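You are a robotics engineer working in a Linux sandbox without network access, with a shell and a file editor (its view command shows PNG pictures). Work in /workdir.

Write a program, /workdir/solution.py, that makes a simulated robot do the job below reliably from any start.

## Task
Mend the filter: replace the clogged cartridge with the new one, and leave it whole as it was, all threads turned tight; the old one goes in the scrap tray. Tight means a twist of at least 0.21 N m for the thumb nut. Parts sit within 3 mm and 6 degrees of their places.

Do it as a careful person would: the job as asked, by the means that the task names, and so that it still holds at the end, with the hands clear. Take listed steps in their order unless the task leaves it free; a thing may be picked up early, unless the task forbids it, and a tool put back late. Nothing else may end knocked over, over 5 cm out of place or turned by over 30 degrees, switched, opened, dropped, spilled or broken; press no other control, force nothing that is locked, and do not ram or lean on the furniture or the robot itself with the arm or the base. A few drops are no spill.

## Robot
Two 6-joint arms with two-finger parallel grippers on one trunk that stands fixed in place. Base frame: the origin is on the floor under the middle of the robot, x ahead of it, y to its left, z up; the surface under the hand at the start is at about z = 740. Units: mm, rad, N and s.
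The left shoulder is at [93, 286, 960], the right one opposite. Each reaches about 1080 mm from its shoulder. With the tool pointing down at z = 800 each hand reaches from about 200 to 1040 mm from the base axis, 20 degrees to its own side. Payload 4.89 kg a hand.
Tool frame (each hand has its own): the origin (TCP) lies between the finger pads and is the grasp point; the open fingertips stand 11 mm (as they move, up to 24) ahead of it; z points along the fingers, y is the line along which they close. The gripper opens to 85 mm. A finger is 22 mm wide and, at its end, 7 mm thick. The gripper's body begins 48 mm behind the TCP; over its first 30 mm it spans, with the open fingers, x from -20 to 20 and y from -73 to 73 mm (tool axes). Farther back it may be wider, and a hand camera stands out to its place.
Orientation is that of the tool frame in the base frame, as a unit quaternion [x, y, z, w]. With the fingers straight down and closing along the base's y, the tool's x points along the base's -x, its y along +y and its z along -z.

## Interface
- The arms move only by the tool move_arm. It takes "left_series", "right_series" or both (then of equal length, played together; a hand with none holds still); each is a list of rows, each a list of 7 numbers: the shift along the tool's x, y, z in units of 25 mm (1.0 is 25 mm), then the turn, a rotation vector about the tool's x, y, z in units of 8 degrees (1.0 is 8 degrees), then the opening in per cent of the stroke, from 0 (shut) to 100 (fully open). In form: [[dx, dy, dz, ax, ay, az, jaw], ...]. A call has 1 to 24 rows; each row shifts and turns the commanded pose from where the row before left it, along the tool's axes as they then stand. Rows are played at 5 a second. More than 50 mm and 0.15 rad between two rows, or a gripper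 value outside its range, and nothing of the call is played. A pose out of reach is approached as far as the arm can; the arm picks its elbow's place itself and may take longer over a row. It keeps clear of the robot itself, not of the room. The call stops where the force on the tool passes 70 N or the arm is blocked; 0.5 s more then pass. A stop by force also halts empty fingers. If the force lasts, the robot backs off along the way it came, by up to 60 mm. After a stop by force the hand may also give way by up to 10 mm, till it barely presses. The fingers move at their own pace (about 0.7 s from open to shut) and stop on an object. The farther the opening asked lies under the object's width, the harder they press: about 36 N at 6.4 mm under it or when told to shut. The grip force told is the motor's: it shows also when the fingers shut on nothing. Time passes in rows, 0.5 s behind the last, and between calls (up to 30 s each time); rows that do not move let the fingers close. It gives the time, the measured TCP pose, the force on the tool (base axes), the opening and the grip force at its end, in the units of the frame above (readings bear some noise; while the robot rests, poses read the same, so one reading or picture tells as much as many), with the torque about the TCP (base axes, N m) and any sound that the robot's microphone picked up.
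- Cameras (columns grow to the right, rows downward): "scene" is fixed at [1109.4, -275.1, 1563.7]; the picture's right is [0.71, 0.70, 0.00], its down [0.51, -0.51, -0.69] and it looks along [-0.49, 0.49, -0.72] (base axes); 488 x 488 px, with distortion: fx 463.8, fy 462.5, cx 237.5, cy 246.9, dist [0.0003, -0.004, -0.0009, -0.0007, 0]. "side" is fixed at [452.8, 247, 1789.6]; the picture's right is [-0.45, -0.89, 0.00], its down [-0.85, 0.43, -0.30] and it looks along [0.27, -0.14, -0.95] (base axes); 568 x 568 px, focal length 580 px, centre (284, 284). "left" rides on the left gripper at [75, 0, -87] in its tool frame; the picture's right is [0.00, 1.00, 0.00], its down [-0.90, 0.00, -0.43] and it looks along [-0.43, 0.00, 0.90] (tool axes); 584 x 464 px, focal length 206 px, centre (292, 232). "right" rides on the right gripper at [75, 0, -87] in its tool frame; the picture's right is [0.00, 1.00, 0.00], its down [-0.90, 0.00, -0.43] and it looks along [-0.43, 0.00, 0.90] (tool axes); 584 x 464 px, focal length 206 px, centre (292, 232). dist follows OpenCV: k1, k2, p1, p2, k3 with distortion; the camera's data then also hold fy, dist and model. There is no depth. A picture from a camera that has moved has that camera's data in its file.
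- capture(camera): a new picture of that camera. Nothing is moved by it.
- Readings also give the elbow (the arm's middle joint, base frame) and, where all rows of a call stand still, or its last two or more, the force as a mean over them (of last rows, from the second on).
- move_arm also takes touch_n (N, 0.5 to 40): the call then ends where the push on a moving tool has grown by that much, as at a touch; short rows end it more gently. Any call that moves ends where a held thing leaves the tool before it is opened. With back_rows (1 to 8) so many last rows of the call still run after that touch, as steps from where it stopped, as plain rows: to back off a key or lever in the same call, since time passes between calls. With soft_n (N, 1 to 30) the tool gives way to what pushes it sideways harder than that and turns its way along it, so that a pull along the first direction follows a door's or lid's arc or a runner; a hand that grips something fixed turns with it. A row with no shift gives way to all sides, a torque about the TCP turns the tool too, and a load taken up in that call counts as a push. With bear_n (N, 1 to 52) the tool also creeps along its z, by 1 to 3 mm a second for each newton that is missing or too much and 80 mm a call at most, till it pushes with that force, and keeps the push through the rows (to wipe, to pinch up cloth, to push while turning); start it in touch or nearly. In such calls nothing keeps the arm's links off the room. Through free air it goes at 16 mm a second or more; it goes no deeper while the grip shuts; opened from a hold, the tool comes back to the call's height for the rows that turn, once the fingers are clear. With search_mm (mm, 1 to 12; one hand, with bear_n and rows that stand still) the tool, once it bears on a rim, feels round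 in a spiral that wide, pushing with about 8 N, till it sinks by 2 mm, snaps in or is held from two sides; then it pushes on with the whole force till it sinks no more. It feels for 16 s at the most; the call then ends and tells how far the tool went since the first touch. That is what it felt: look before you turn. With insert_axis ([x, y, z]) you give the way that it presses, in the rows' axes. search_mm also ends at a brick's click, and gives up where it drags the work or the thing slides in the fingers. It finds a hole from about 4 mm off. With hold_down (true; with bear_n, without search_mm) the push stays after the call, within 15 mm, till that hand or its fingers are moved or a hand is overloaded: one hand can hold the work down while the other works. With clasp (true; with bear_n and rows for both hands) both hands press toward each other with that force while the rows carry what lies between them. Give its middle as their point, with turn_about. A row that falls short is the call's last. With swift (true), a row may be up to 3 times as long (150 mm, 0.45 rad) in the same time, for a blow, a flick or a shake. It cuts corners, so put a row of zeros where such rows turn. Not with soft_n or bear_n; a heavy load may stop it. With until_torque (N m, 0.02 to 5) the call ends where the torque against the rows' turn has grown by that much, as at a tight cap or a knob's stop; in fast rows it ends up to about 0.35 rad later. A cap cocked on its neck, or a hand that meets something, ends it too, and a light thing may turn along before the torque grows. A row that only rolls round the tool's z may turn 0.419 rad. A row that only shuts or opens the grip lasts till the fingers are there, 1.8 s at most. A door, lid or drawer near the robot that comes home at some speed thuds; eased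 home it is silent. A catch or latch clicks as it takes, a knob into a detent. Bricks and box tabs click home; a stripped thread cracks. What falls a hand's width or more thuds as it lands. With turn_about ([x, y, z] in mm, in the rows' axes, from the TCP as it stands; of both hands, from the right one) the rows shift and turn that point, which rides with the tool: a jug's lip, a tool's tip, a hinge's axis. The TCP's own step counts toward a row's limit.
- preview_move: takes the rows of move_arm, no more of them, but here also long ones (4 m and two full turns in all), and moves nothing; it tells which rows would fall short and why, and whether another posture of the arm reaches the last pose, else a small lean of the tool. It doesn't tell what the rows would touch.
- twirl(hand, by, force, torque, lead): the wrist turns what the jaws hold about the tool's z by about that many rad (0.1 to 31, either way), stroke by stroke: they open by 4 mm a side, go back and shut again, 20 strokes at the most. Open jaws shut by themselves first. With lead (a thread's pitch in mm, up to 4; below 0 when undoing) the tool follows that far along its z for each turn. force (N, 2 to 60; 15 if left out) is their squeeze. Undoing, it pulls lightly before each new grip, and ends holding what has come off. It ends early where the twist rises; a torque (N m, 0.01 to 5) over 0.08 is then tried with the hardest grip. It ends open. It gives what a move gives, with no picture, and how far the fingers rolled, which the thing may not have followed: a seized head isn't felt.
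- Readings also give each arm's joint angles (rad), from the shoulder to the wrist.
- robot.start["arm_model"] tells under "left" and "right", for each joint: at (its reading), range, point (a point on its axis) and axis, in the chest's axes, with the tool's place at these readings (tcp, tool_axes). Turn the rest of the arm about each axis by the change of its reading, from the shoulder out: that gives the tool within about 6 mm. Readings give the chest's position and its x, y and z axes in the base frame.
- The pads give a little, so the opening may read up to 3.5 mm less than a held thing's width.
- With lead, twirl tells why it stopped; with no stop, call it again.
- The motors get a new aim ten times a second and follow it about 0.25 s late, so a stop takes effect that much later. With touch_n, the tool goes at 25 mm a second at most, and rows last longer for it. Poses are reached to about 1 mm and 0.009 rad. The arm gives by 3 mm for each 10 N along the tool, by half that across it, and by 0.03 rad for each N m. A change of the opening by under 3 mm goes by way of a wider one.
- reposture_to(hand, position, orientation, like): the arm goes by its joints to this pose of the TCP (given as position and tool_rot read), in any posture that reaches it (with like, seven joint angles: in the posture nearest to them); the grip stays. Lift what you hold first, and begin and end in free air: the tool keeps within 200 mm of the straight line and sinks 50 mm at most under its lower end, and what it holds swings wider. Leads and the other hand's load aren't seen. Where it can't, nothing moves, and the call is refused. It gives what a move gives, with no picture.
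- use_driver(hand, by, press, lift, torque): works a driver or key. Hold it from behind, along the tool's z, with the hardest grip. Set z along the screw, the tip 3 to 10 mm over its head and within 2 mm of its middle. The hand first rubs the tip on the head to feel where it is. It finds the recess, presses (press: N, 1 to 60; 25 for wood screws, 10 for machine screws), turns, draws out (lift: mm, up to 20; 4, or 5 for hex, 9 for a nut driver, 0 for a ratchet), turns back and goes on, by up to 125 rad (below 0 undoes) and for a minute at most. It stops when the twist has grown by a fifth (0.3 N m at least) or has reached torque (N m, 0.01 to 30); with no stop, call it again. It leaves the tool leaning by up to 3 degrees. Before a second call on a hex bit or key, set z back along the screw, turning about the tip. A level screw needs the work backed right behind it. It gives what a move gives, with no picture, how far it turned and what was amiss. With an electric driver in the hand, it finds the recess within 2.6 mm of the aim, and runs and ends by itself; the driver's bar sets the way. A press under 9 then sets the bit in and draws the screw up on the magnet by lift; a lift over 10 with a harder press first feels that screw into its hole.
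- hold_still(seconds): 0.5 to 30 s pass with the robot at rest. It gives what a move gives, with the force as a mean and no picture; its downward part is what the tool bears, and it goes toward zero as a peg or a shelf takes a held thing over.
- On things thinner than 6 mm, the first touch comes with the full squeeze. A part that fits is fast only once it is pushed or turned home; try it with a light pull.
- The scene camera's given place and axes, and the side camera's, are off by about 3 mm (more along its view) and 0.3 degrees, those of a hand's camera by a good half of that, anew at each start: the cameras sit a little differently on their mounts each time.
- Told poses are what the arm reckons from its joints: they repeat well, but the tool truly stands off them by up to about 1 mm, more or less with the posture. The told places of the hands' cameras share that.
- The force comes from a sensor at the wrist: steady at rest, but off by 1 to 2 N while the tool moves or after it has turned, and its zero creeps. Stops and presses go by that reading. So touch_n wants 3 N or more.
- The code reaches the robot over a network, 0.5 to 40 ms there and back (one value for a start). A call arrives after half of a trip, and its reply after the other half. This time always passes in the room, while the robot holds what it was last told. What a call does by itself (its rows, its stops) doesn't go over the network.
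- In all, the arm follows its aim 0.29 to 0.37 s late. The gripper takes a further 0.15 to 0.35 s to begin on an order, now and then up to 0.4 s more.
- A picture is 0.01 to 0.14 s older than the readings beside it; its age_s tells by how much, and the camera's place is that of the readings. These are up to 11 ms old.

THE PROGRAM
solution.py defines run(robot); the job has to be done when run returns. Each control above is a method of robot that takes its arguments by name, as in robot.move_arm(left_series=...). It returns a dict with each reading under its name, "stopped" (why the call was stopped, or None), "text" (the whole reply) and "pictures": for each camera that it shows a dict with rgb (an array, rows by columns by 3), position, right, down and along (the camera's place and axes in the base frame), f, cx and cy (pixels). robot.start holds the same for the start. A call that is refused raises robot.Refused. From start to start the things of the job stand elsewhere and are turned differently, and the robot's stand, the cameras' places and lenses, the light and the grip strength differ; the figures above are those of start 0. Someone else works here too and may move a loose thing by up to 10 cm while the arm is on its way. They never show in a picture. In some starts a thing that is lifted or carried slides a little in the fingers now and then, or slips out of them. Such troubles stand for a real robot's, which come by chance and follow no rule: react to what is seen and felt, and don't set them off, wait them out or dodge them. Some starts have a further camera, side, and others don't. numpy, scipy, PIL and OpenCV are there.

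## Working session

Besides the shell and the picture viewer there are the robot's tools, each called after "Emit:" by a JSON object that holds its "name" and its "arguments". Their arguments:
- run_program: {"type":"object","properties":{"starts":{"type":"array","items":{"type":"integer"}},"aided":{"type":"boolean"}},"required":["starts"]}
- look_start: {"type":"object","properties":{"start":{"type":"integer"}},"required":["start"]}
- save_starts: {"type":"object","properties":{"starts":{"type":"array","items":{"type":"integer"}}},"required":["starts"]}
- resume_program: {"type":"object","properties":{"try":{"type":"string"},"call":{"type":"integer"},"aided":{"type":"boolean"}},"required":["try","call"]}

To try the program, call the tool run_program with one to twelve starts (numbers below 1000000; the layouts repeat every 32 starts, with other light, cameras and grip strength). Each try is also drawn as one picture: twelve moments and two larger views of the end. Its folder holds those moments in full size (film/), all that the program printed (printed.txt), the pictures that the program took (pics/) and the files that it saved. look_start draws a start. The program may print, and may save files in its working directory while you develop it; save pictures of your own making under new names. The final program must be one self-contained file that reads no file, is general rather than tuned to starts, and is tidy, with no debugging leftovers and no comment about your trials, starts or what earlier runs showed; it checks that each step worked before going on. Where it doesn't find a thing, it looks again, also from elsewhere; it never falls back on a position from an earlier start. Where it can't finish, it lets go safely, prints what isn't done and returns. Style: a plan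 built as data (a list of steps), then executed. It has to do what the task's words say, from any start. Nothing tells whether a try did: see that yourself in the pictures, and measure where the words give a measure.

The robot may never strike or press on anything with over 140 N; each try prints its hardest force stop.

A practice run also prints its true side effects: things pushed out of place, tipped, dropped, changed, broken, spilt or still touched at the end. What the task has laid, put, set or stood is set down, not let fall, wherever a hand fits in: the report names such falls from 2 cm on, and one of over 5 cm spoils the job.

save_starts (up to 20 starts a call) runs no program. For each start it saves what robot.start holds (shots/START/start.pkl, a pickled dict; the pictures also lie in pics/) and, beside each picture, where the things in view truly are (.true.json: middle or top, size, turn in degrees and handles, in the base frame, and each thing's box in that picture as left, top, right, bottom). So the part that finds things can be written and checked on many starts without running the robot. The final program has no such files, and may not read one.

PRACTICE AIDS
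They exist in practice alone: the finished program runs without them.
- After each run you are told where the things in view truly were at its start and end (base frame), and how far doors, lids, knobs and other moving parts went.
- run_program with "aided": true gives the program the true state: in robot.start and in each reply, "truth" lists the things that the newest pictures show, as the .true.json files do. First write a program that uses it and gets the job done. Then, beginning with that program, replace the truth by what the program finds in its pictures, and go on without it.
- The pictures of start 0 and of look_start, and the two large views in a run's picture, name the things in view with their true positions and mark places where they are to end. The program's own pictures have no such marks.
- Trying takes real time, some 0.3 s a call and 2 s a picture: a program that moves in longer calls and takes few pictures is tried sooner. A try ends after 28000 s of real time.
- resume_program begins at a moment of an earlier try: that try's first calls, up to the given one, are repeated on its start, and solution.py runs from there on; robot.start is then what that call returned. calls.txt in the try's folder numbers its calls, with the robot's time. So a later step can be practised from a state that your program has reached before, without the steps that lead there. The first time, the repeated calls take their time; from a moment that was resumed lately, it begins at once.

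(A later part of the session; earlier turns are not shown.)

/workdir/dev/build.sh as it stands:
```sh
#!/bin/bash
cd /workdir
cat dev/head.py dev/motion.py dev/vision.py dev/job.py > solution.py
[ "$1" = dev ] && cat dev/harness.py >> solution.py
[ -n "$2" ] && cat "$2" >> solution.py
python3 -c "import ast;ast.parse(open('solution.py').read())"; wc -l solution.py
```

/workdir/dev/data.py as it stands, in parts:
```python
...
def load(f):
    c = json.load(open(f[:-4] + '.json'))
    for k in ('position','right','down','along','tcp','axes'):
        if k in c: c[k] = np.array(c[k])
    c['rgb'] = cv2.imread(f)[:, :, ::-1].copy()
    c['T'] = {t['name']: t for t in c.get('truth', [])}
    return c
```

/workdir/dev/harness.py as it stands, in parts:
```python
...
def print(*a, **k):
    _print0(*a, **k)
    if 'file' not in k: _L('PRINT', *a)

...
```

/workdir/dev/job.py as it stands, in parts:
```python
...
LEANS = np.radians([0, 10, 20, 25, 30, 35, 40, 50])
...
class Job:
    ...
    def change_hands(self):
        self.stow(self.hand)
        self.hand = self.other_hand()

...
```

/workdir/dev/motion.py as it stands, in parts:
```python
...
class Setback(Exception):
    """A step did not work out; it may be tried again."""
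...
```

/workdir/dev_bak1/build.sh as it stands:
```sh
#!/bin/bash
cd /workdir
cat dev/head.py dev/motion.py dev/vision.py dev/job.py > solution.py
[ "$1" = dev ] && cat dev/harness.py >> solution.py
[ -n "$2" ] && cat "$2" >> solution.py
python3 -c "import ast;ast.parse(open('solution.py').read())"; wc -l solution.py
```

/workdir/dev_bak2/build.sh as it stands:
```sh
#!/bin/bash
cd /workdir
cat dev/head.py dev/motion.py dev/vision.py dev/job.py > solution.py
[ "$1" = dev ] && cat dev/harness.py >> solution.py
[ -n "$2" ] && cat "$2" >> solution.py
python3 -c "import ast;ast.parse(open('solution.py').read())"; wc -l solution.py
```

Emit:
{"name": "run_program", "arguments": {"starts": [97,98,99,102,108,114,115,116], "aided": true}}

```text
start 97: the program ran to its end; ended at 1183 s after 517 calls; force stops 0; side effects: none; picture: runs/020_start97/film.png
truly, at the start (base frame, mm): new cartridge middle [776.0, -47.0, 775.0], turned 153.0 degrees; press plate middle [760.0, 100.0, 850.0], turned -90.0 degrees; filter bowl middle [760.0, 100.0, 820.0], turned -90.0 degrees; thumb nut middle [760.0, 100.0, 876.0], turned -90.0 degrees; clogged cartridge middle [760.0, 100.0, 809.0], turned -90.0 degrees; scrap top [657.0, -268.0, 744.0], turned -111.0 degrees; scrap tray middle [657.0, -268.0, 755.0], turned -111.0 degrees
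truly, at the end (base frame, mm): new cartridge middle [760.0, 100.0, 809.0], turned 150.0 degrees; press plate middle [759.0, 100.0, 850.0], turned -90.0 degrees; filter bowl middle [761.0, 100.0, 820.0], turned 67.0 degrees; thumb nut middle [760.0, 100.0, 876.0], turned -118.0 degrees; clogged cartridge middle [656.0, -269.0, 779.0], turned -127.0 degrees; scrap top [657.0, -268.0, 744.0], turned -111.0 degrees
[forced tilt drop of bowl] put the filter bowl aside: the filter bowl slipped out of the fingers
put the filter bowl aside: the filter bowl slipped out of the fingers
[forced straight drop of bowl] put the filter bowl aside: the filter bowl slipped out of the fingers
[forced tilt drop of old] put the clogged cartridge in the scrap tray: the clogged cartridge slipped out of the fingers
[forced tilt drop of new] put the new cartridge on the filter: the new cartridge slipped out of the fingers
put the new cartridge on the filter: the new cartridge isn't where it was
put the new cartridge on the filter: the new cartridge has slid too far in the fingers
put the filter bowl on the filter: the filter bowl slipped out of the fingers
put the filter bowl on the filter: the filter bowl slipped out of the fingers
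The filter is mended.

start 98: the program ran to its end; ended at 1086 s after 441 calls; force stops 0; side effects: none; picture: runs/020_start98/film.png
truly, at the start (base frame, mm): new cartridge middle [833.0, 41.0, 775.0], turned -167.0 degrees; filter bowl middle [810.0, 250.0, 820.0], turned -90.0 degrees; thumb nut middle [810.0, 250.0, 876.0], turned -90.0 degrees; clogged cartridge middle [810.0, 250.0, 809.0], turned -90.0 degrees; scrap top [705.0, 89.0, 744.0], turned 170.0 degrees
truly, at the end (base frame, mm): new cartridge middle [810.0, 251.0, 809.0], turned -160.0 degrees; press plate middle [810.0, 250.0, 850.0], turned -90.0 degrees; filter bowl middle [810.0, 250.0, 820.0], turned 166.0 degrees; thumb nut middle [810.0, 250.0, 876.0], turned -144.0 degrees; clogged cartridge middle [705.0, 88.0, 779.0], turned -90.0 degrees; scrap top [705.0, 89.0, 744.0], turned 170.0 degrees
put the thumb nut aside: the thumb nut slipped out of the fingers
put the filter bowl aside: the filter bowl slipped out of the fingers
[forced straight drop of old] put the clogged cartridge in the scrap tray: the clogged cartridge slipped out of the fingers
[forced tilt drop of new] put the new cartridge on the filter: the new cartridge slipped out of the fingers
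[forced straight drop of new] put the new cartridge on the filter: the new cartridge slipped out of the fingers
[forced tilt drop of bowl] put the filter bowl on the filter: the filter bowl slipped out of the fingers
put the filter bowl on the filter: the filter bowl slipped out of the fingers
The filter is mended.

start 99: the program ran to its end; ended at 1044 s after 426 calls; force stops 0; side effects: none; picture: runs/020_start99/film.png
truly, at the start (base frame, mm): new cartridge middle [644.0, 321.0, 775.0], turned 54.0 degrees; filter bowl middle [760.0, 250.0, 820.0], turned -90.0 degrees; thumb nut middle [760.0, 250.0, 876.0], turned -90.0 degrees; clogged cartridge middle [760.0, 250.0, 809.0], turned -90.0 degrees; scrap top [737.0, -19.0, 744.0], turned -145.0 degrees
truly, at the end (base frame, mm): new cartridge middle [761.0, 250.0, 809.0], turned 90.0 degrees; press plate middle [760.0, 250.0, 850.0], turned -90.0 degrees; filter bowl middle [760.0, 250.0, 820.0], turned 132.0 degrees; thumb nut middle [760.0, 250.0, 876.0], turned -92.0 degrees; clogged cartridge middle [741.0, -20.0, 779.0], turned -97.0 degrees; scrap top [737.0, -19.0, 744.0], turned -145.0 degrees
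[forced tilt drop of bowl] put the filter bowl aside: the filter bowl slipped out of the fingers
[forced tilt drop of bowl] put the filter bowl aside: the filter bowl slipped out of the fingers
[forced tilt drop of old] put the clogged cartridge in the scrap tray: the clogged cartridge slipped out of the fingers
[forced tilt drop of new] put the new cartridge on the filter: the new cartridge slipped out of the fingers
The filter is mended.

start 102: the program ran to its end; ended at 1568 s after 794 calls; force stops 0; side effects: wf bowl on the floor; picture: runs/020_start102/film.png
truly, at the start (base frame, mm): new cartridge middle [901.0, 121.0, 775.0], turned 173.0 degrees; press plate middle [810.0, 200.0, 850.0], turned -90.0 degrees; filter bowl middle [810.0, 200.0, 820.0], turned -90.0 degrees; thumb nut middle [810.0, 200.0, 876.0], turned -90.0 degrees; clogged cartridge middle [810.0, 200.0, 809.0], turned -90.0 degrees; scrap top [743.0, -30.0, 744.0], turned -61.0 degrees; scrap tray middle [743.0, -30.0, 755.0], turned -61.0 degrees
truly, at the end (base frame, mm): new cartridge middle [810.0, 200.0, 809.0], turned 179.0 degrees; press plate middle [811.0, 200.0, 850.0], turned -90.0 degrees; filter bowl middle [223.0, 662.0, 29.0], turned -4.0 degrees; thumb nut middle [621.0, 349.0, 749.0], turned -89.0 degrees; clogged cartridge middle [745.0, -32.0, 779.0], turned -90.0 degrees; scrap top [743.0, -30.0, 744.0], turned -61.0 degrees
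[forced straight drop of bowl] put the filter bowl aside: the filter bowl slipped out of the fingers
[forced straight drop of plate] put the press plate aside: the press plate slipped out of the fingers
[forced straight drop of old] put the clogged cartridge in the scrap tray: the clogged cartridge slipped out of the fingers
[forced tilt drop of new] put the new cartridge on the filter: the new cartridge slipped out of the fingers
search; [forced tilt drop of bowl] put the filter bowl on the filter: the filter bowl slipped out of the fingers
[forced straight drop of bowl] put the filter bowl on the filter: the filter bowl slipped out of the fingers
put the filter bowl on the filter: the filter bowl is nowhere to be seen
put the filter bowl on the filter: the filter bowl is nowhere to be seen
put the filter bowl on the filter: the filter bowl is nowhere to be seen
put the filter bowl on the filter: the filter bowl is nowhere to be seen
put the filter bowl on the filter: the filter bowl is nowhere to be seen
put the filter bowl on the filter: the filter bowl is nowhere to be seen
put the filter bowl on the filter: the filter bowl is nowhere to be seen
put the filter bowl on the filter: the filter bowl is nowhere to be seen
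put the filter bowl on the filter: the filter bowl is nowhere to be seen
put the filter bowl on the filter: the filter bowl is nowhere to be seen
Not done: put the filter bowl on the filter; put the thumb nut on the filter; turn the thumb nut tight

start 108: the program ran to its end; ended at 1049 s after 421 calls; force stops 0; side effects: none; picture: runs/020_start108/film.png
truly, at the start (base frame, mm): new cartridge middle [695.0, 188.0, 775.0], turned -73.0 degrees; press plate middle [810.0, 250.0, 850.0], turned -90.0 degrees; filter bowl middle [810.0, 250.0, 820.0], turned -90.0 degrees; thumb nut middle [810.0, 250.0, 876.0], turned -90.0 degrees; clogged cartridge middle [810.0, 250.0, 809.0], turned -90.0 degrees; scrap top [679.0, -60.0, 744.0], turned -119.0 degrees; scrap tray middle [679.0, -60.0, 755.0], turned -119.0 degrees
truly, at the end (base frame, mm): new cartridge middle [811.0, 250.0, 809.0], turned -81.0 degrees; filter bowl middle [810.0, 250.0, 820.0], turned 27.0 degrees; thumb nut middle [810.0, 250.0, 876.0], turned -122.0 degrees; clogged cartridge middle [680.0, -59.0, 779.0], turned -90.0 degrees; scrap top [679.0, -60.0, 744.0], turned -119.0 degrees
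[forced straight drop of bowl] put the filter bowl aside: the filter bowl slipped out of the fingers
[forced straight drop of old] put the clogged cartridge in the scrap tray: the clogged cartridge slipped out of the fingers
[forced tilt drop of new] put the new cartridge on the filter: the new cartridge slipped out of the fingers
[forced straight drop of new] put the new cartridge on the filter: the new cartridge slipped out of the fingers
[forced tilt drop of bowl] put the filter bowl on the filter: the filter bowl slipped out of the fingers
[forced straight drop of bowl] put the filter bowl on the filter: the filter bowl slipped out of the fingers
The filter is mended.

start 114: the program ran to its end; ended at 1115 s after 462 calls; force stops 0; side effects: none; picture: runs/020_start114/film.png
truly, at the start (base frame, mm): new cartridge middle [645.0, 93.0, 775.0], turned 124.0 degrees; press plate middle [760.0, 250.0, 850.0], turned -90.0 degrees; filter bowl middle [760.0, 250.0, 820.0], turned -90.0 degrees; thumb nut middle [760.0, 250.0, 876.0], turned -90.0 degrees; clogged cartridge middle [760.0, 250.0, 809.0], turned -90.0 degrees; scrap top [709.0, -107.0, 744.0], turned -61.0 degrees; scrap tray middle [709.0, -107.0, 755.0], turned -61.0 degrees; leaflet middle [977.0, 270.0, 873.0], turned -95.0 degrees
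truly, at the end (base frame, mm): new cartridge middle [760.0, 251.0, 809.0], turned 137.0 degrees; press plate middle [760.0, 250.0, 850.0], turned -90.0 degrees; filter bowl middle [761.0, 250.0, 820.0], turned 51.0 degrees; thumb nut middle [760.0, 250.0, 876.0], turned -123.0 degrees; clogged cartridge middle [707.0, -107.0, 779.0], turned -91.0 degrees; scrap top [709.0, -107.0, 744.0], turned -61.0 degrees
[forced straight drop of bowl] put the filter bowl aside: the filter bowl slipped out of the fingers
[forced straight drop of plate] put the press plate aside: the press plate slipped out of the fingers
[forced straight drop of old] put the clogged cartridge in the scrap tray: the clogged cartridge slipped out of the fingers
[forced tilt drop of new] put the new cartridge on the filter: the new cartridge slipped out of the fingers
[forced tilt drop of bowl] put the filter bowl on the filter: the filter bowl slipped out of the fingers
[forced straight drop of bowl] put the filter bowl on the filter: the filter bowl slipped out of the fingers
The filter is mended.

start 115: the program ran to its end; ended at 1233 s after 531 calls; force stops 0; side effects: none; picture: runs/020_start115/film.png
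truly, at the start (base frame, mm): new cartridge middle [808.0, 9.0, 775.0], turned 97.0 degrees; press plate middle [810.0, 200.0, 850.0], turned -90.0 degrees; filter bowl middle [810.0, 200.0, 820.0], turned -90.0 degrees; thumb nut middle [810.0, 200.0, 876.0], turned -90.0 degrees; clogged cartridge middle [810.0, 200.0, 809.0], turned -90.0 degrees; scrap top [759.0, -158.0, 744.0], turned -115.0 degrees; scrap tray middle [759.0, -158.0, 755.0], turned -115.0 degrees
truly, at the end (base frame, mm): new cartridge middle [810.0, 200.0, 809.0], turned 90.0 degrees; press plate middle [810.0, 200.0, 850.0], turned -90.0 degrees; filter bowl middle [810.0, 200.0, 820.0], turned 121.0 degrees; thumb nut middle [810.0, 200.0, 876.0], turned -146.0 degrees; clogged cartridge middle [759.0, -159.0, 779.0], turned -74.0 degrees; scrap top [759.0, -158.0, 744.0], turned -115.0 degrees
[forced tilt drop of bowl] put the filter bowl aside: the filter bowl slipped out of the fingers
[forced tilt drop of bowl] put the filter bowl aside: the filter bowl slipped out of the fingers
[forced tilt drop of old] put the clogged cartridge in the scrap tray: the clogged cartridge slipped out of the fingers
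[forced tilt drop of new] put the new cartridge on the filter: the new cartridge slipped out of the fingers
put the new cartridge on the filter: the new cartridge has slid too far in the fingers
put the filter bowl on the filter: the filter bowl slipped out of the fingers
put the filter bowl on the filter: the filter bowl slipped out of the fingers
The filter is mended.

start 116: the program ran to its end; ended at 984 s after 403 calls; force stops 0; side effects: none; picture: runs/020_start116/film.png
truly, at the start (base frame, mm): new cartridge middle [690.0, 114.0, 775.0], turned -84.0 degrees; filter bowl middle [610.0, 100.0, 820.0], turned -90.0 degrees; thumb nut middle [610.0, 100.0, 876.0], turned -90.0 degrees; clogged cartridge middle [610.0, 100.0, 809.0], turned -90.0 degrees; scrap top [477.0, -174.0, 744.0], turned -46.0 degrees; scrap tray middle [477.0, -174.0, 755.0], turned -46.0 degrees; leaflet middle [859.0, 21.0, 873.0], turned -90.0 degrees
truly, at the end (base frame, mm): new cartridge middle [610.0, 101.0, 809.0], turned -97.0 degrees; press plate middle [609.0, 100.0, 850.0], turned -90.0 degrees; filter bowl middle [611.0, 100.0, 820.0], turned 30.0 degrees; thumb nut middle [610.0, 100.0, 876.0], turned -118.0 degrees; clogged cartridge middle [479.0, -176.0, 779.0], turned -90.0 degrees; scrap top [477.0, -174.0, 744.0], turned -46.0 degrees
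[forced straight drop of bowl] put the filter bowl aside: the filter bowl slipped out of the fingers
[forced straight drop of plate] put the press plate aside: the press plate slipped out of the fingers
[forced straight drop of old] put the clogged cartridge in the scrap tray: the clogged cartridge slipped out of the fingers
[forced tilt drop of new] put the new cartridge on the filter: the new cartridge slipped out of the fingers
[forced tilt drop of bowl] put the filter bowl on the filter: the filter bowl slipped out of the fingers
The filter is mended.
```

```bash
cd /workdir; for s in 98 99 115; do echo == $s; grep -n "sink.*7.0\|twirl\|nut_top" runs/020_start$s/log.txt | cut -c1-190 | tail -6; done; echo; grep -n "thumb nut slipped" -B6 -A14 runs/020_start98/log.txt | cut -c1-200; echo; grep -h "left the tool" runs/020*/log.txt | cut -c1-150 ; grep -n "forced straight drop of bowl" -A24 runs/020_start102/log.txt | tail -25 | cut -c1-200
```

```text
== 98
19:[ 282.9]  twirl {'by': -31, 'lead': -1.25} -> ('it has come off its thread and is still held', array([809.8, 249.6, 907. ]), 32.8)
49:[ 398.9]  sink [760.1 410.  832.9]  -> -0.49964883849293074
57:[ 427.7]  sink [700.1 520.  751.9]  -> 0.0
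180:[ 896.3]  sink [810.1 250.  884.9] 7.0  -> 0.30287592541094455
183:[1071.6] twirl {'by': 31, 'lead': 1.25, 'torque': 0.35} -> ('the twist at the wrist rose to the torque asked for', array([809.9, 249.8, 892.7]), 48.7)
184:[1081.1] nut_top  -> [810.1 250.  884.8]
== 99
19:[ 280.3]  twirl {'by': -31, 'lead': -1.25} -> ('it has come off its thread and is still held', array([759.7, 249.9, 904.1]), 33.2)
24:[ 299.2]  sink [519.5 400.2 756.9]  -> 0.7002503705292611
91:[ 555.1]  sink [739.5 410.2 750.9]  -> 1.0993631717694825
176:[ 857.6]  sink [759.5 250.2 883.9] 7.0  -> 1.1004303364622956
179:[1030.5] twirl {'by': 31, 'lead': 1.25, 'torque': 0.35} -> ('the twist at the wrist rose to the torque asked for', array([759.8, 250.2, 892.2]), 48.9)
180:[1039.7] nut_top  -> [759.5 250.2 883.8]
== 115
13:[  68.1]  nut_top  -> [809.9 201.  884.3]
16:[  77.3]  nut_top  -> [809.9 201.  884.5]
19:[ 277.8]  twirl {'by': -31, 'lead': -1.25} -> ('it has come off its thread and is still held', array([810.6, 200.7, 904.2]), 32.7)
221:[1049.2]  sink [809.9 201.  884.3] 7.0  -> 0.6000134097002956
224:[1219.5] twirl {'by': 31, 'lead': 1.25, 'torque': 0.35} -> ('the twist at the wrist rose to the torque asked for', array([810.1, 201. , 892.7]), 50.2)
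225:[1228.3] nut_top  -> [809.9 201.  884.3]

18-[ 282.9]   stopped: it has come off its thread and is still held [809.8 249.6 907. ]
19-[ 282.9]  twirl {'by': -31, 'lead': -1.25} -> ('it has come off its thread and is still held', array([809.8, 249.6, 907. ]), 32.8)
20-[ 283.9]  look v012 l [809.8 249.6 907. ] [151.  -0.] nut w32.8 slide 2.8 err [-0.2 -0.4 -0.7] tilt 1
21-[ 286.4]  look v013 l [810.1 249.4 929.2] [151.  -0.] nut w32.8 slide 2.5 err [ 0.1 -0.6 -0.3] tilt 1
22-[ 292.6]  look v014 l [610.4 370.6 928.8] [ 0. -0.] nut w32.8 slide 2.2 err [-0.6 -0.4  0.6] tilt 1
23-[ 296.2]   stopped: stopped in row 2 (left hand): the held thing left the tool; the commanded pose is now the measured one [610.3 369.8 866.5]
24:[ 296.2] PRINT put the thumb nut aside: the thumb nut slipped out of the fingers
25-[ 300.8]  find_on_rod nut  -> None
26-[ 313.0]  look v015 l [685.6 369.8 932.7] [0. 0.] 
27-[ 313.0]  spot nut [610.3 369.8 739.9]  -> [610.7 370.2 757.9] err [-0.3 -0.8 -0.1] tilt 0
28-[ 313.0]  choose_grip nut [610.7 370.2 757.9] table  -> [0. 0.]
29-[ 322.1]  look v016 l [610.6 370.5 795.8] [0. 0.] 
30-[ 326.6]  look v017 l [611.  370.5 764.8] [0. 0.] nut w32.8 slide -0.2 err [-0.2 -0.5  0.1] tilt 1
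31-[ 331.8]  look v018 l [610.7 370.5 925.6] [0. 0.] nut w32.8 slide -0.2 err [ 0.5 -0.5 -0. ] tilt 1
32-[ 334.3]  look v019 l [640.1 410.1 925.4] [0. 0.] nut w32.8 slide -0.2 err [-0.1  0.1 -0.2] tilt 1
33-[ 344.0]   look v020 l [640.1 409.3 765. ] [0. 0.] nut w32.8 slide 0.0 err [-0.1 -0.7  0.1] tilt 1
34-[ 344.0]  sink [640.1 410.  757.9]  -> 0.20000000000004547
35-[ 347.7]  release table  -> None
36-[ 347.7] shift nut table  -> None
37-[ 347.7]  choose_grip bowl [810.1 250.  866.9] table  -> [0. 0.]
38-[ 357.9]  look v021 l [810.3 250.1 857.2] [0. 0.] bowl w56.8 slide 0.5 err [ 0.1  0.1 -1.1] tilt 0

[ 842.5]  stopped: stopped in row 17 (left hand): the held thing left the tool; the commanded pose is now the measured one [520.3 321.  973. ]
[ 916.9]  stopped: stopped in row 15 (left hand): the held thing left the tool; the commanded pose is now the measured one [429.8 271.1 942.7]
[ 405.3]  stopped: stopped in row 17 (left hand): the held thing left the tool; the commanded pose is now the measured one [559.  129.6 985.2]
[ 880.5]  stopped: stopped in row 11 (left hand): the held thing left the tool; the commanded pose is now the measured one [510.9 349.3 911.7]
[ 910.6]  stopped: stopped in row 9 (left hand): the held thing left the tool; the commanded pose is now the measured one [510.4 345.3 884.4]
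[ 296.2]   stopped: stopped in row 2 (left hand): the held thing left the tool; the commanded pose is now the measured one [610.3 369.8 866.5]
[ 360.4]  stopped: stopped in row 9 (left hand): the held thing left the tool; the commanded pose is now the measured one [810.1 250.4 924.1]
[ 759.5]  stopped: stopped in row 13 (left hand): the held thing left the tool; the commanded pose is now the measured one [730.2 454.6 835.6]
144:[ 737.2]  PRINT [forced straight drop of bowl]
145-[ 737.2] PRINT put the filter bowl on the filter: the filter bowl slipped out of the fingers
146-[ 739.4] TRUE moved filter bowl [420. 647.  29.] [296. 656.  29.] tilt 90
147-[ 741.6] TRUE moved filter bowl [296. 656.  29.] [223. 662.  29.] tilt 90
148-[ 741.6]  find_on_rod bowl  -> None
149-[ 754.7]  look v069 l [866.1 409.6 933.4] [0. 0.] 
150-[ 754.7]  spot bowl [791.3 410.1 740. ]  -> [805.7 287.3 833. ] err [ 582.7 -374.7  757.5] tilt 90
151-[ 757.2]  look v070 l [880.  287.1 933. ] [0. 0.] 
152-[ 757.2]  spot bowl [805.7 287.3 833. ]  -> None
153-[ 759.5]  look v071 l [ 880.3  287.9 1052.8] [0. 0.] 
154-[ 759.5]  spot bowl [805.7 287.3 833. ]  -> None
155-[ 762.0]  look v072 l [ 866.4  410.4 1053.8] [0. 0.] 
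156-[ 762.0]  spot_fallen bowl [791.3 410.1 740. ] 200  -> None
157-[ 765.1]  look v073 l [ 790.3  390.7 1053.3] [0. 0.] 
158-[ 767.9]  look v074 l [ 874.2  215.4 1053.4] [0. 0.] 
159-[ 770.7]  look v075 l [ 788.3   11.  1052.9] [0. 0.] 
160-[ 770.7]  spot_fallen bowl [ 717.   391.5 1138.2] 380  -> None
161-[ 770.7]  spot_fallen bowl [ 800.8  216.2 1138.3] 380  -> None
162-[ 770.7]  spot_fallen bowl [ 715.1   11.8 1137.9] 380  -> None
163-[ 784.0]  look v076 l [ 736.6  500.2 1052.9] [0. 0.] 
164-[ 787.2]  look v077 l [ 872.8  222.1 1052.5] [0. 0.] 
165-[ 791.5]  look v078 l [ 733.8  -98.2 1053. ] [0. 0.] 
166-[ 795.8]  look v079 l [ 585.3  201.1 1053. ] [0. 0.] 
167-[ 803.5]  look v080 l [ 908.9  327.5 1053. ] [-165.    0.] 
168-[ 803.5]  spot bowl [1130.1  334.9]  -> None
```

```bash
cd /workdir; cat > /tmp/t.py <<'E'
import sys,json,glob,re
for d in sorted(glob.glob('runs/020*')):
    ys=[]
    for f in sorted(glob.glob(d+'/v*.json')):
        for t in json.load(open(f))['truth']:
            if t['name']=='thumb nut':
                k=(round(t['centre'][2]/40),round(t['yaw']/3)*3)
                if not ys or ys[-1][0]!=k: ys.append((k,f"{t['centre'][2]:.0f}:{t['yaw']:.0f}"))
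    print(d,' '.join(y[1] for y in ys))
E
python3 /tmp/t.py
```

```text
runs/020_start102 876:-90 889:51 909:51 909:-89 749:-89
runs/020_start108 876:-90 889:59 909:59 909:-90 749:-90 909:-90 883:-90
runs/020_start114 876:-90 888:59 909:59 910:-90 749:-90 910:-90 883:-90
runs/020_start115 876:-90 889:50 909:50 909:-91 749:-91 749:-113 911:-113 883:-113
runs/020_start116 876:-90 888:40 910:40 910:-90 749:-90 910:-90 883:-90
runs/020_start97 876:-90 889:50 909:50 909:-90 749:-90 910:-90 883:-90
runs/020_start98 876:-90 889:60 911:60 910:-90 749:-90 910:-90 749:-90 909:-90 883:-90
runs/020_start99 876:-90 889:62 909:62 908:-88 749:-88 749:-64 910:-63 883:-63
```

```bash
cd /workdir; cat > dev/branches.py <<'E'

_run0 = run
def run(robot):
    global LEANS
    x = robot.start['left_position'][0]
    near = lambda *xs: any(abs(x - a) < 0.6 for a in xs)
    if near(574.4, 544.8, 553.8):
        print('[no leans]'); LEANS = LEANS[:1]
    elif near(493.0, 569.0):
        print('[right hand]'); f0 = Job.find_filter
        def f(self): f0(self); self.change_hands()
        Job.find_filter = f
    else:
        print('[tighten fails once]'); t0 = Job.tighten; n = []
        def t(self):
            t0(self); n.append(1)
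            if len(n) == 1: raise Setback('forced')
        Job.tighten = t
    _run0(robot)
E
dev/build.sh dev dev/branches.py
```

```text
1380 solution.py
```

Emit:
{"name": "run_program", "arguments": {"starts": [100,112,117,116,103,96], "aided": true}}

```text
start 100: the program ran to its end; ended at 1378 s after 402 calls; force stops 0; side effects: none; picture: runs/021_start100/film.png
truly, at the start (base frame, mm): new cartridge middle [723.0, 53.0, 775.0], turned -152.0 degrees; press plate middle [810.0, 150.0, 850.0], turned -90.0 degrees; filter bowl middle [810.0, 150.0, 820.0], turned -90.0 degrees; thumb nut middle [810.0, 150.0, 876.0], turned -90.0 degrees; clogged cartridge middle [810.0, 150.0, 809.0], turned -90.0 degrees; scrap top [906.0, -97.0, 744.0], turned -146.0 degrees
truly, at the end (base frame, mm): new cartridge middle [810.0, 150.0, 809.0], turned -147.0 degrees; press plate middle [809.0, 150.0, 850.0], turned -90.0 degrees; filter bowl middle [811.0, 150.0, 820.0], turned -90.0 degrees; thumb nut middle [810.0, 150.0, 876.0], turned -148.0 degrees; clogged cartridge middle [909.0, -96.0, 779.0], turned -120.0 degrees; scrap top [906.0, -97.0, 744.0], turned -146.0 degrees
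[tighten fails once]
put the new cartridge on the filter: the new cartridge slipped out of the fingers
turn the thumb nut tight: forced
put the filter bowl on the filter: the filter bowl slipped out of the fingers
The filter is mended.

start 112: the program ran to its end; ended at 1730 s after 1080 calls; force stops 0; side effects: none; picture: runs/021_start112/film.png
truly, at the start (base frame, mm): new cartridge middle [969.0, 37.0, 775.0], turned -98.0 degrees; press plate middle [860.0, 100.0, 850.0], turned -90.0 degrees; filter bowl middle [860.0, 100.0, 820.0], turned -90.0 degrees; thumb nut middle [860.0, 100.0, 876.0], turned -90.0 degrees; clogged cartridge middle [860.0, 100.0, 809.0], turned -90.0 degrees; scrap top [887.0, -94.0, 744.0], turned -52.0 degrees
truly, at the end (base frame, mm): 
[tighten fails once]
put the thumb nut aside: the thumb nut slipped out of the fingers
put the thumb nut aside: the thumb nut slipped out of the fingers
put the thumb nut aside: the thumb nut didn't come to stand on the table
put the thumb nut on the filter: the thumb nut doesn't go down onto its seat
set down what is held: the thumb nut didn't come to stand on the table
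set down what is held: the thumb nut didn't come to stand on the table
put the thumb nut on the filter: the thumb nut doesn't go down onto its seat
set down what is held: the thumb nut didn't come to stand on the table
set down what is held: the thumb nut didn't come to stand on the table
put the thumb nut on the filter: the thumb nut doesn't go down onto its seat
set down what is held: the thumb nut didn't come to stand on the table
set down what is held: the thumb nut didn't come to stand on the table
put the thumb nut on the filter: the thumb nut doesn't go down onto its seat
set down what is held: the thumb nut didn't come to stand on the table
set down what is held: the thumb nut didn't come to stand on the table
search; put the thumb nut on the filter: the thumb nut doesn't go down onto its seat
set down what is held: the thumb nut didn't come to stand on the table
set down what is held: the thumb nut didn't come to stand on the table
search; put the thumb nut on the filter: the thumb nut doesn't go down onto its seat
set down what is held: the thumb nut didn't come to stand on the table
set down what is held: the thumb nut didn't come to stand on the table
search; put the thumb nut on the filter: the thumb nut doesn't go down onto its seat
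set down what is held: the thumb nut slipped out of the fingers
put the thumb nut on the filter: the thumb nut doesn't go down onto its seat
put the thumb nut on the filter: the thumb nut isn't where it was
put the thumb nut on the filter: the thumb nut doesn't go down onto its seat
set down what is held: the thumb nut didn't come to stand on the table
set down what is held: the thumb nut didn't come to stand on the table
put the thumb nut on the filter: the thumb nut doesn't go down onto its seat
set down what is held: the thumb nut didn't come to stand on the table
set down what is held: the thumb nut didn't come to stand on the table
put the thumb nut on the filter: the thumb nut doesn't go down onto its seat
Not done: put the thumb nut on the filter; turn the thumb nut tight

start 117: the program ran to its end; ended at 1602 s after 536 calls; force stops 0; side effects: none; picture: runs/021_start117/film.png
truly, at the start (base frame, mm): new cartridge middle [846.0, -9.0, 775.0], turned 125.0 degrees; press plate middle [810.0, 150.0, 850.0], turned -90.0 degrees; filter bowl middle [810.0, 150.0, 820.0], turned -90.0 degrees; thumb nut middle [810.0, 150.0, 876.0], turned -90.0 degrees; clogged cartridge middle [810.0, 150.0, 809.0], turned -90.0 degrees; scrap top [844.0, -162.0, 744.0], turned -95.0 degrees
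truly, at the end (base frame, mm): new cartridge middle [810.0, 151.0, 809.0], turned 125.0 degrees; press plate middle [810.0, 150.0, 850.0], turned -90.0 degrees; filter bowl middle [811.0, 150.0, 820.0], turned -73.0 degrees; thumb nut middle [810.0, 150.0, 876.0], turned -147.0 degrees; clogged cartridge middle [848.0, -162.0, 779.0], turned -104.0 degrees; scrap top [844.0, -162.0, 744.0], turned -95.0 degrees
[tighten fails once]
put the thumb nut aside: the thumb nut slipped out of the fingers
put the filter bowl on the filter: the filter bowl slipped out of the fingers
put the filter bowl on the filter: the filter bowl slipped out of the fingers
turn the thumb nut tight: forced
put the filter bowl on the filter: the filter bowl slipped out of the fingers
put the filter bowl on the filter: the filter bowl slipped out of the fingers
The filter is mended.

start 116: the program ran to its end; ended at 1269 s after 378 calls; force stops 0; side effects: none; picture: runs/021_start116/film.png
truly, at the start (base frame, mm): new cartridge middle [690.0, 114.0, 775.0], turned -84.0 degrees; filter bowl middle [610.0, 100.0, 820.0], turned -90.0 degrees; thumb nut middle [610.0, 100.0, 876.0], turned -90.0 degrees; clogged cartridge middle [610.0, 100.0, 809.0], turned -90.0 degrees; scrap top [477.0, -174.0, 744.0], turned -46.0 degrees; scrap tray middle [477.0, -174.0, 755.0], turned -46.0 degrees; leaflet middle [859.0, 21.0, 873.0], turned -90.0 degrees
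truly, at the end (base frame, mm): new cartridge middle [610.0, 100.0, 809.0], turned -69.0 degrees; press plate middle [610.0, 100.0, 850.0], turned -90.0 degrees; filter bowl middle [609.0, 100.0, 820.0], turned -90.0 degrees; thumb nut middle [610.0, 100.0, 876.0], turned -149.0 degrees; clogged cartridge middle [480.0, -173.0, 779.0], turned -90.0 degrees; scrap top [477.0, -174.0, 744.0], turned -46.0 degrees
[tighten fails once]
turn the thumb nut tight: forced
search; The filter is mended.

start 103: the program ran to its end; ended at 1336 s after 383 calls; force stops 0; side effects: none; picture: runs/021_start103/film.png
truly, at the start (base frame, mm): new cartridge middle [803.0, -36.0, 775.0], turned 123.0 degrees; filter bowl middle [760.0, 100.0, 820.0], turned -90.0 degrees; thumb nut middle [760.0, 100.0, 876.0], turned -90.0 degrees; clogged cartridge middle [760.0, 100.0, 809.0], turned -90.0 degrees; scrap top [754.0, -165.0, 744.0], turned -131.0 degrees; scrap tray middle [754.0, -165.0, 755.0], turned -131.0 degrees
truly, at the end (base frame, mm): new cartridge middle [760.0, 101.0, 809.0], turned 122.0 degrees; press plate middle [760.0, 101.0, 850.0], turned -90.0 degrees; filter bowl middle [760.0, 100.0, 820.0], turned -90.0 degrees; thumb nut middle [760.0, 100.0, 876.0], turned -147.0 degrees; clogged cartridge middle [754.0, -167.0, 779.0], turned -90.0 degrees; scrap top [754.0, -165.0, 744.0], turned -131.0 degrees
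[tighten fails once]
turn the thumb nut tight: forced
The filter is mended.

start 96: the program ran to its end; ended at 1331 s after 372 calls; force stops 0; side effects: none; picture: runs/021_start96/film.png
truly, at the start (base frame, mm): new cartridge middle [730.0, 32.0, 775.0], turned 153.0 degrees; press plate middle [810.0, 200.0, 850.0], turned -90.0 degrees; filter bowl middle [810.0, 200.0, 820.0], turned -90.0 degrees; thumb nut middle [810.0, 200.0, 876.0], turned -90.0 degrees; clogged cartridge middle [810.0, 200.0, 809.0], turned -90.0 degrees; scrap top [621.0, 23.0, 744.0], turned -89.0 degrees; scrap tray middle [621.0, 23.0, 755.0], turned -89.0 degrees
truly, at the end (base frame, mm): new cartridge middle [810.0, 200.0, 809.0], turned 152.0 degrees; press plate middle [810.0, 200.0, 850.0], turned -90.0 degrees; filter bowl middle [811.0, 200.0, 820.0], turned -90.0 degrees; thumb nut middle [810.0, 200.0, 876.0], turned -150.0 degrees; clogged cartridge middle [622.0, 19.0, 779.0], turned -90.0 degrees; scrap top [621.0, 23.0, 744.0], turned -89.0 degrees
[tighten fails once]
turn the thumb nut tight: forced
The filter is mended.
```

```bash
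cd /workdir; sed -n 18,52p runs/021_start112/log.txt | cut -c1-200; grep -n "thumb nut slipped" -B5 runs/021_start117/log.txt | cut -c1-200; grep -n "shift bowl rod" -A32 runs/021_start112/log.txt | cut -c1-200
```

```text
[ 274.6]   TRUE moved thumb nut [860. 100. 881.] [860. 100. 889.] tilt 2
[ 274.6]   stopped: it has come off its thread and is still held [859.7  99.9 905.7]
[ 274.6]  twirl {'by': -31, 'lead': -1.25} -> ('it has come off its thread and is still held', array([859.7,  99.9, 905.7]), 32.8)
[ 275.6]  look v012 l [859.7  99.9 905.6] [140.   0.] nut w32.8 slide 2.5 err [-0.3 -0.1 -1.9] tilt 2
[ 278.0]  look v013 l [859.8  99.7 927.1] [140.   0.] nut w32.8 slide 2.2 err [-0.2 -0.3 -1.1] tilt 2
[ 282.7] PRINT put the thumb nut aside: the thumb nut slipped out of the fingers
[ 283.6] stopped: stopped in row 1 (left hand): the held thing left the tool; the commanded pose is now the measured one [680.4 249.2 927.2]
[ 286.8]  find_on_rod nut  -> None
[ 299.2]  look v014 l [755.5 249.3 932.2] [0. 0.] 
[ 299.2]  spot nut [680.4 249.3 739.2]  -> None
[ 301.7]  look v015 l [ 755.3  249.2 1052.4] [0. 0.] 
[ 301.7]  spot nut [680.4 249.3 739.2]  -> None
[ 303.7]  look v016 l [ 755.2  249.1 1052.4] [0. 0.] 
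[ 303.7]  spot_fallen nut [680.4 249.3 739.2] 200  -> None
[ 306.0]  look v017 l [ 840.   289.6 1052.3] [0. 0.] 
[ 308.5]  look v018 l [ 843.   152.8 1052.1] [0. 0.] 
[ 311.4]  look v019 l [ 766.6  -37.4 1052.5] [0. 0.] 
[ 313.8]  look v020 l [ 745.1   -3.1 1052. ] [0. 0.] 
[ 313.8]  spot nut [669.9  -2.6]  -> [669.1  -2.5 757.2] err [-0.9  0.5 -0.8] tilt 180
[ 321.2]  look v021 l [744.3  -2.8 932.1] [0. 0.] 
[ 321.2]  spot nut [669.1  -2.5 757.2]  -> [669.2  -2.6 757.2] err [-0.8  0.4 -0.8] tilt 180
[ 321.2]  choose_grip nut [669.2  -2.6 757.2] table  -> [0. 0.]
[ 330.8]  look v022 l [669.   -3.1 795.3] [0. 0.] 
[ 338.3]  look v023 l [668.1  -3.6 764.4] [0. 0.] nut w32.8 slide 3.0 err [-1.4 -0.6 -3.8] tilt 180
[ 343.5] PRINT put the thumb nut aside: the thumb nut slipped out of the fingers
[ 344.2] stopped: stopped in row 1 (left hand): the held thing left the tool; the commanded pose is now the measured one [668.1  -3.1 927.6]
[ 347.9]  find_on_rod nut  -> None
[ 362.6]  look v024 l [743.1  -4.  932.4] [0. 0.] 
[ 362.6]  spot nut [668.   -3.1 739.2]  -> [664.8  -9.  757.2] err [-0.2  0.  -0.8] tilt 180
[ 362.6]  choose_grip nut [664.8  -9.  757.2] table  -> [0. 0.]
[ 372.2]  look v025 l [664.1  -9.1 795.5] [0. 0.] 
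[ 377.0]  look v026 l [664.4  -9.1 764. ] [0. 0.] nut w33.2 slide 4.0 err [-0.8 -0.1 -4.8] tilt 180
[ 382.2]  look v027 l [664.2  -9.3 929.1] [0. 0.] nut w33.2 slide 3.8 err [-1.  -0.3 -4.5] tilt 180
[ 386.7]  look v028 l [700.6 249.6 929.5] [0. 0.] nut w33.2 slide 4.0 err [-0.6 -0.4 -4.3] tilt 180
[ 396.6]   look v029 l [701.  249.9 764.3] [ 0. -0.] nut w33.2 slide 3.8 err [-1.2 -0.1 -4.3] tilt 180
20-[ 288.7]  twirl {'by': -31, 'lead': -1.25} -> ('it has come off its thread and is still held', array([809.9, 149.7, 907.4]), 32.7)
21-[ 289.7]  look v012 l [809.9 149.7 907.3] [138.   0.] nut w32.7 slide 2.5 err [-0.1 -0.3 -0.2] tilt 1
22-[ 292.1]  look v013 l [810.  149.6 928.7] [138.   0.] nut w32.7 slide 2.0 err [ 0.  -0.4  0.7] tilt 1
23-[ 297.9]  look v014 l [639.9 309.1 929.2] [0. 0.] nut w32.7 slide 2.5 err [-0.1  0.1 -0.3] tilt 1
24-[ 304.2]   stopped: stopped in row 4 (left hand): the held thing left the tool; the commanded pose is now the measured one [640.2 308.8 797.2]
25:[ 304.2] PRINT put the thumb nut aside: the thumb nut slipped out of the fingers
129:[ 667.2] shift bowl rod  -> None
130-[ 669.9]  look v067 l [795.2 249.9 931.7] [0. 0.] 
131-[ 669.9]  spot nut [720.5 250.3 757.2]  -> [720.2 249.9 757.2] err [ 0.2 -0.1 -0.8] tilt 180
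132-[ 669.9]  choose_grip nut [720.2 249.9 757.2] rod  -> [0. 0.]
133-[ 679.4]  look v068 l [720.5 249.7 795.3] [0. 0.] 
134-[ 687.0]  look v069 l [720.2 250.  764.4] [0. 0.] nut w33.2 slide 4.2 err [-0.  0. -5.] tilt 180
135-[ 692.1]  look v070 l [719.7 250.2 929.4] [0. 0.] nut w33.2 slide 4.5 err [-0.5  0.2 -5.3] tilt 180
136-[ 696.1]  look v071 l [859.6  99.6 929.8] [0. 0.] nut w33.2 slide 4.2 err [-0.6 -0.4 -5.6] tilt 180
137-[ 703.7]   look v072 l [860.  100.5 896.2] [0. 0.] nut w33.2 slide 4.2 err [-0.2  0.5 -5.2] tilt 180
138-[ 703.7]  sink [859.9  99.9 884.2] 7.0  -> -inf
139-[ 705.6]   look v073 l [860.  100.5 896.2] [0. 0.] nut w33.2 slide 4.2 err [-0.2  0.5 -5.2] tilt 180
140-[ 705.6]  sink [859.9  99.9 884.2] 7.0  -> -inf
141-[ 707.6]   look v074 l [860.  100.5 896.2] [0. 0.] nut w33.2 slide 4.2 err [-0.2  0.5 -5.2] tilt 180
142-[ 707.6]  sink [859.9  99.9 884.2] 7.0  -> -inf
143-[ 709.5]   look v075 l [860.1 100.3 897.5] [0. 0.] nut w33.2 slide 2.5 err [-0.1  0.3 -3.2] tilt 180
144-[ 709.5]  sink [859.9  99.9 884.2] 7.0  -> -inf
145-[ 709.5] PRINT put the thumb nut on the filter: the thumb nut doesn't go down onto its seat
146-[ 712.1] look v076 l [859.7 100.3 927.7] [0. 0.] nut w33.2 slide 4.2 err [-0.5  0.3 -5.7] tilt 180
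147-[ 715.6] look v077 l [769.8 249.2 929.4] [0. 0.] nut w33.2 slide 4.5 err [-0.4  0.2 -5.3] tilt 180
148-[ 725.9]  look v078 l [770.4 249.5 764.3] [0. 0.] nut w33.2 slide 4.5 err [-0.8  0.5 -5.4] tilt 180
149-[ 725.9] sink [769.9 249.9 757.2]  -> -4.600000000000023
150-[ 727.9]  look v079 l [770.5 249.5 764.3] [0. 0.] nut w33.2 slide 4.5 err [-0.7  0.5 -5.4] tilt 180
151-[ 727.9] sink [769.9 249.9 757.2]  -> -inf
152-[ 729.8]  look v080 l [770.5 249.5 764.3] [0. 0.] nut w33.2 slide 4.5 err [-0.7  0.5 -5.4] tilt 180
153-[ 729.8] sink [769.9 249.9 757.2]  -> -inf
154-[ 729.8] PRINT set down what is held: the thumb nut didn't come to stand on the table
155-[ 734.9] look v081 l [769.5 249.7 929. ] [0. 0.] nut w33.2 slide 4.2 err [-0.7 -0.3 -5.4] tilt 180
156-[ 736.9] look v082 l [769.5 249.7 929. ] [0. 0.] nut w33.2 slide 4.2 err [-0.7 -0.3 -4.4] tilt 180
157-[ 747.1]  look v083 l [769.7 249.5 764.1] [0. 0.] nut w33.2 slide 3.8 err [-0.5 -0.5 -4.8] tilt 180
158-[ 747.1] sink [769.9 249.9 757.2]  -> -4.0499999999999545
159-[ 749.2]  look v084 l [769.7 249.5 764.1] [0. 0.] nut w33.2 slide 3.8 err [-0.5 -0.5 -4.8] tilt 180
160-[ 749.2] sink [769.9 249.9 757.2]  -> -4.0499999999999545
161-[ 751.4]  look v085 l [769.7 249.5 764.1] [0. 0.] nut w33.2 slide 3.8 err [-0.5 -0.5 -4.8] tilt 180
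```

```bash
cd /workdir && ls dev runs | head -80 && wc -l dev/*.py && cat dev/build.sh
```

```text
dev:
aided1.py
branches.py
build.sh
data.py
drops.py
drops2.py
geo.py
harness.py
head.py
job.py
lib0.py
mont.py
motion.py
slides.py
test_v1.py
test_v2.py
test_v3.py
test_v4.py
test_v5.py
test_v6.py
vision.py

runs:
003_start0
004_start0
005_start0
006_start0
007_start0
008_start0
009_start1
009_start16
010_start13
010_start15
010_start16
010_start2
010_start20
010_start3
010_start4
010_start9
011_start16
011_start20
012_start16
013_start11
013_start13
013_start14
013_start15
013_start16
013_start21
013_start4
013_start5
013_start6
013_start7
013_start8
013_start9
014_start16
015_start32
015_start33
015_start34
015_start35
015_start42
015_start44
015_start49
015_start50
015_start51
015_start52
015_start53
015_start6
016_start64
016_start66
016_start69
016_start70
016_start72
016_start75
016_start78
016_start81
017_start101
017_start102
017_start104
017_start107
  147 dev/aided1.py
   19 dev/branches.py
    9 dev/data.py
   25 dev/drops.py
   29 dev/drops2.py
   10 dev/geo.py
   79 dev/harness.py
    6 dev/head.py
  768 dev/job.py
   51 dev/lib0.py
    9 dev/mont.py
  237 dev/motion.py
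   12 dev/slides.py
   21 dev/test_v1.py
   18 dev/test_v2.py
   28 dev/test_v3.py
   17 dev/test_v4.py
   29 dev/test_v5.py
   45 dev/test_v6.py
  271 dev/vision.py
 1830 total
#!/bin/bash
cd /workdir
cat dev/head.py dev/motion.py dev/vision.py dev/job.py > solution.py
[ "$1" = dev ] && cat dev/harness.py >> solution.py
[ -n "$2" ] && cat "$2" >> solution.py
python3 -c "import ast;ast.parse(open('solution.py').read())"; wc -l solution.py
```

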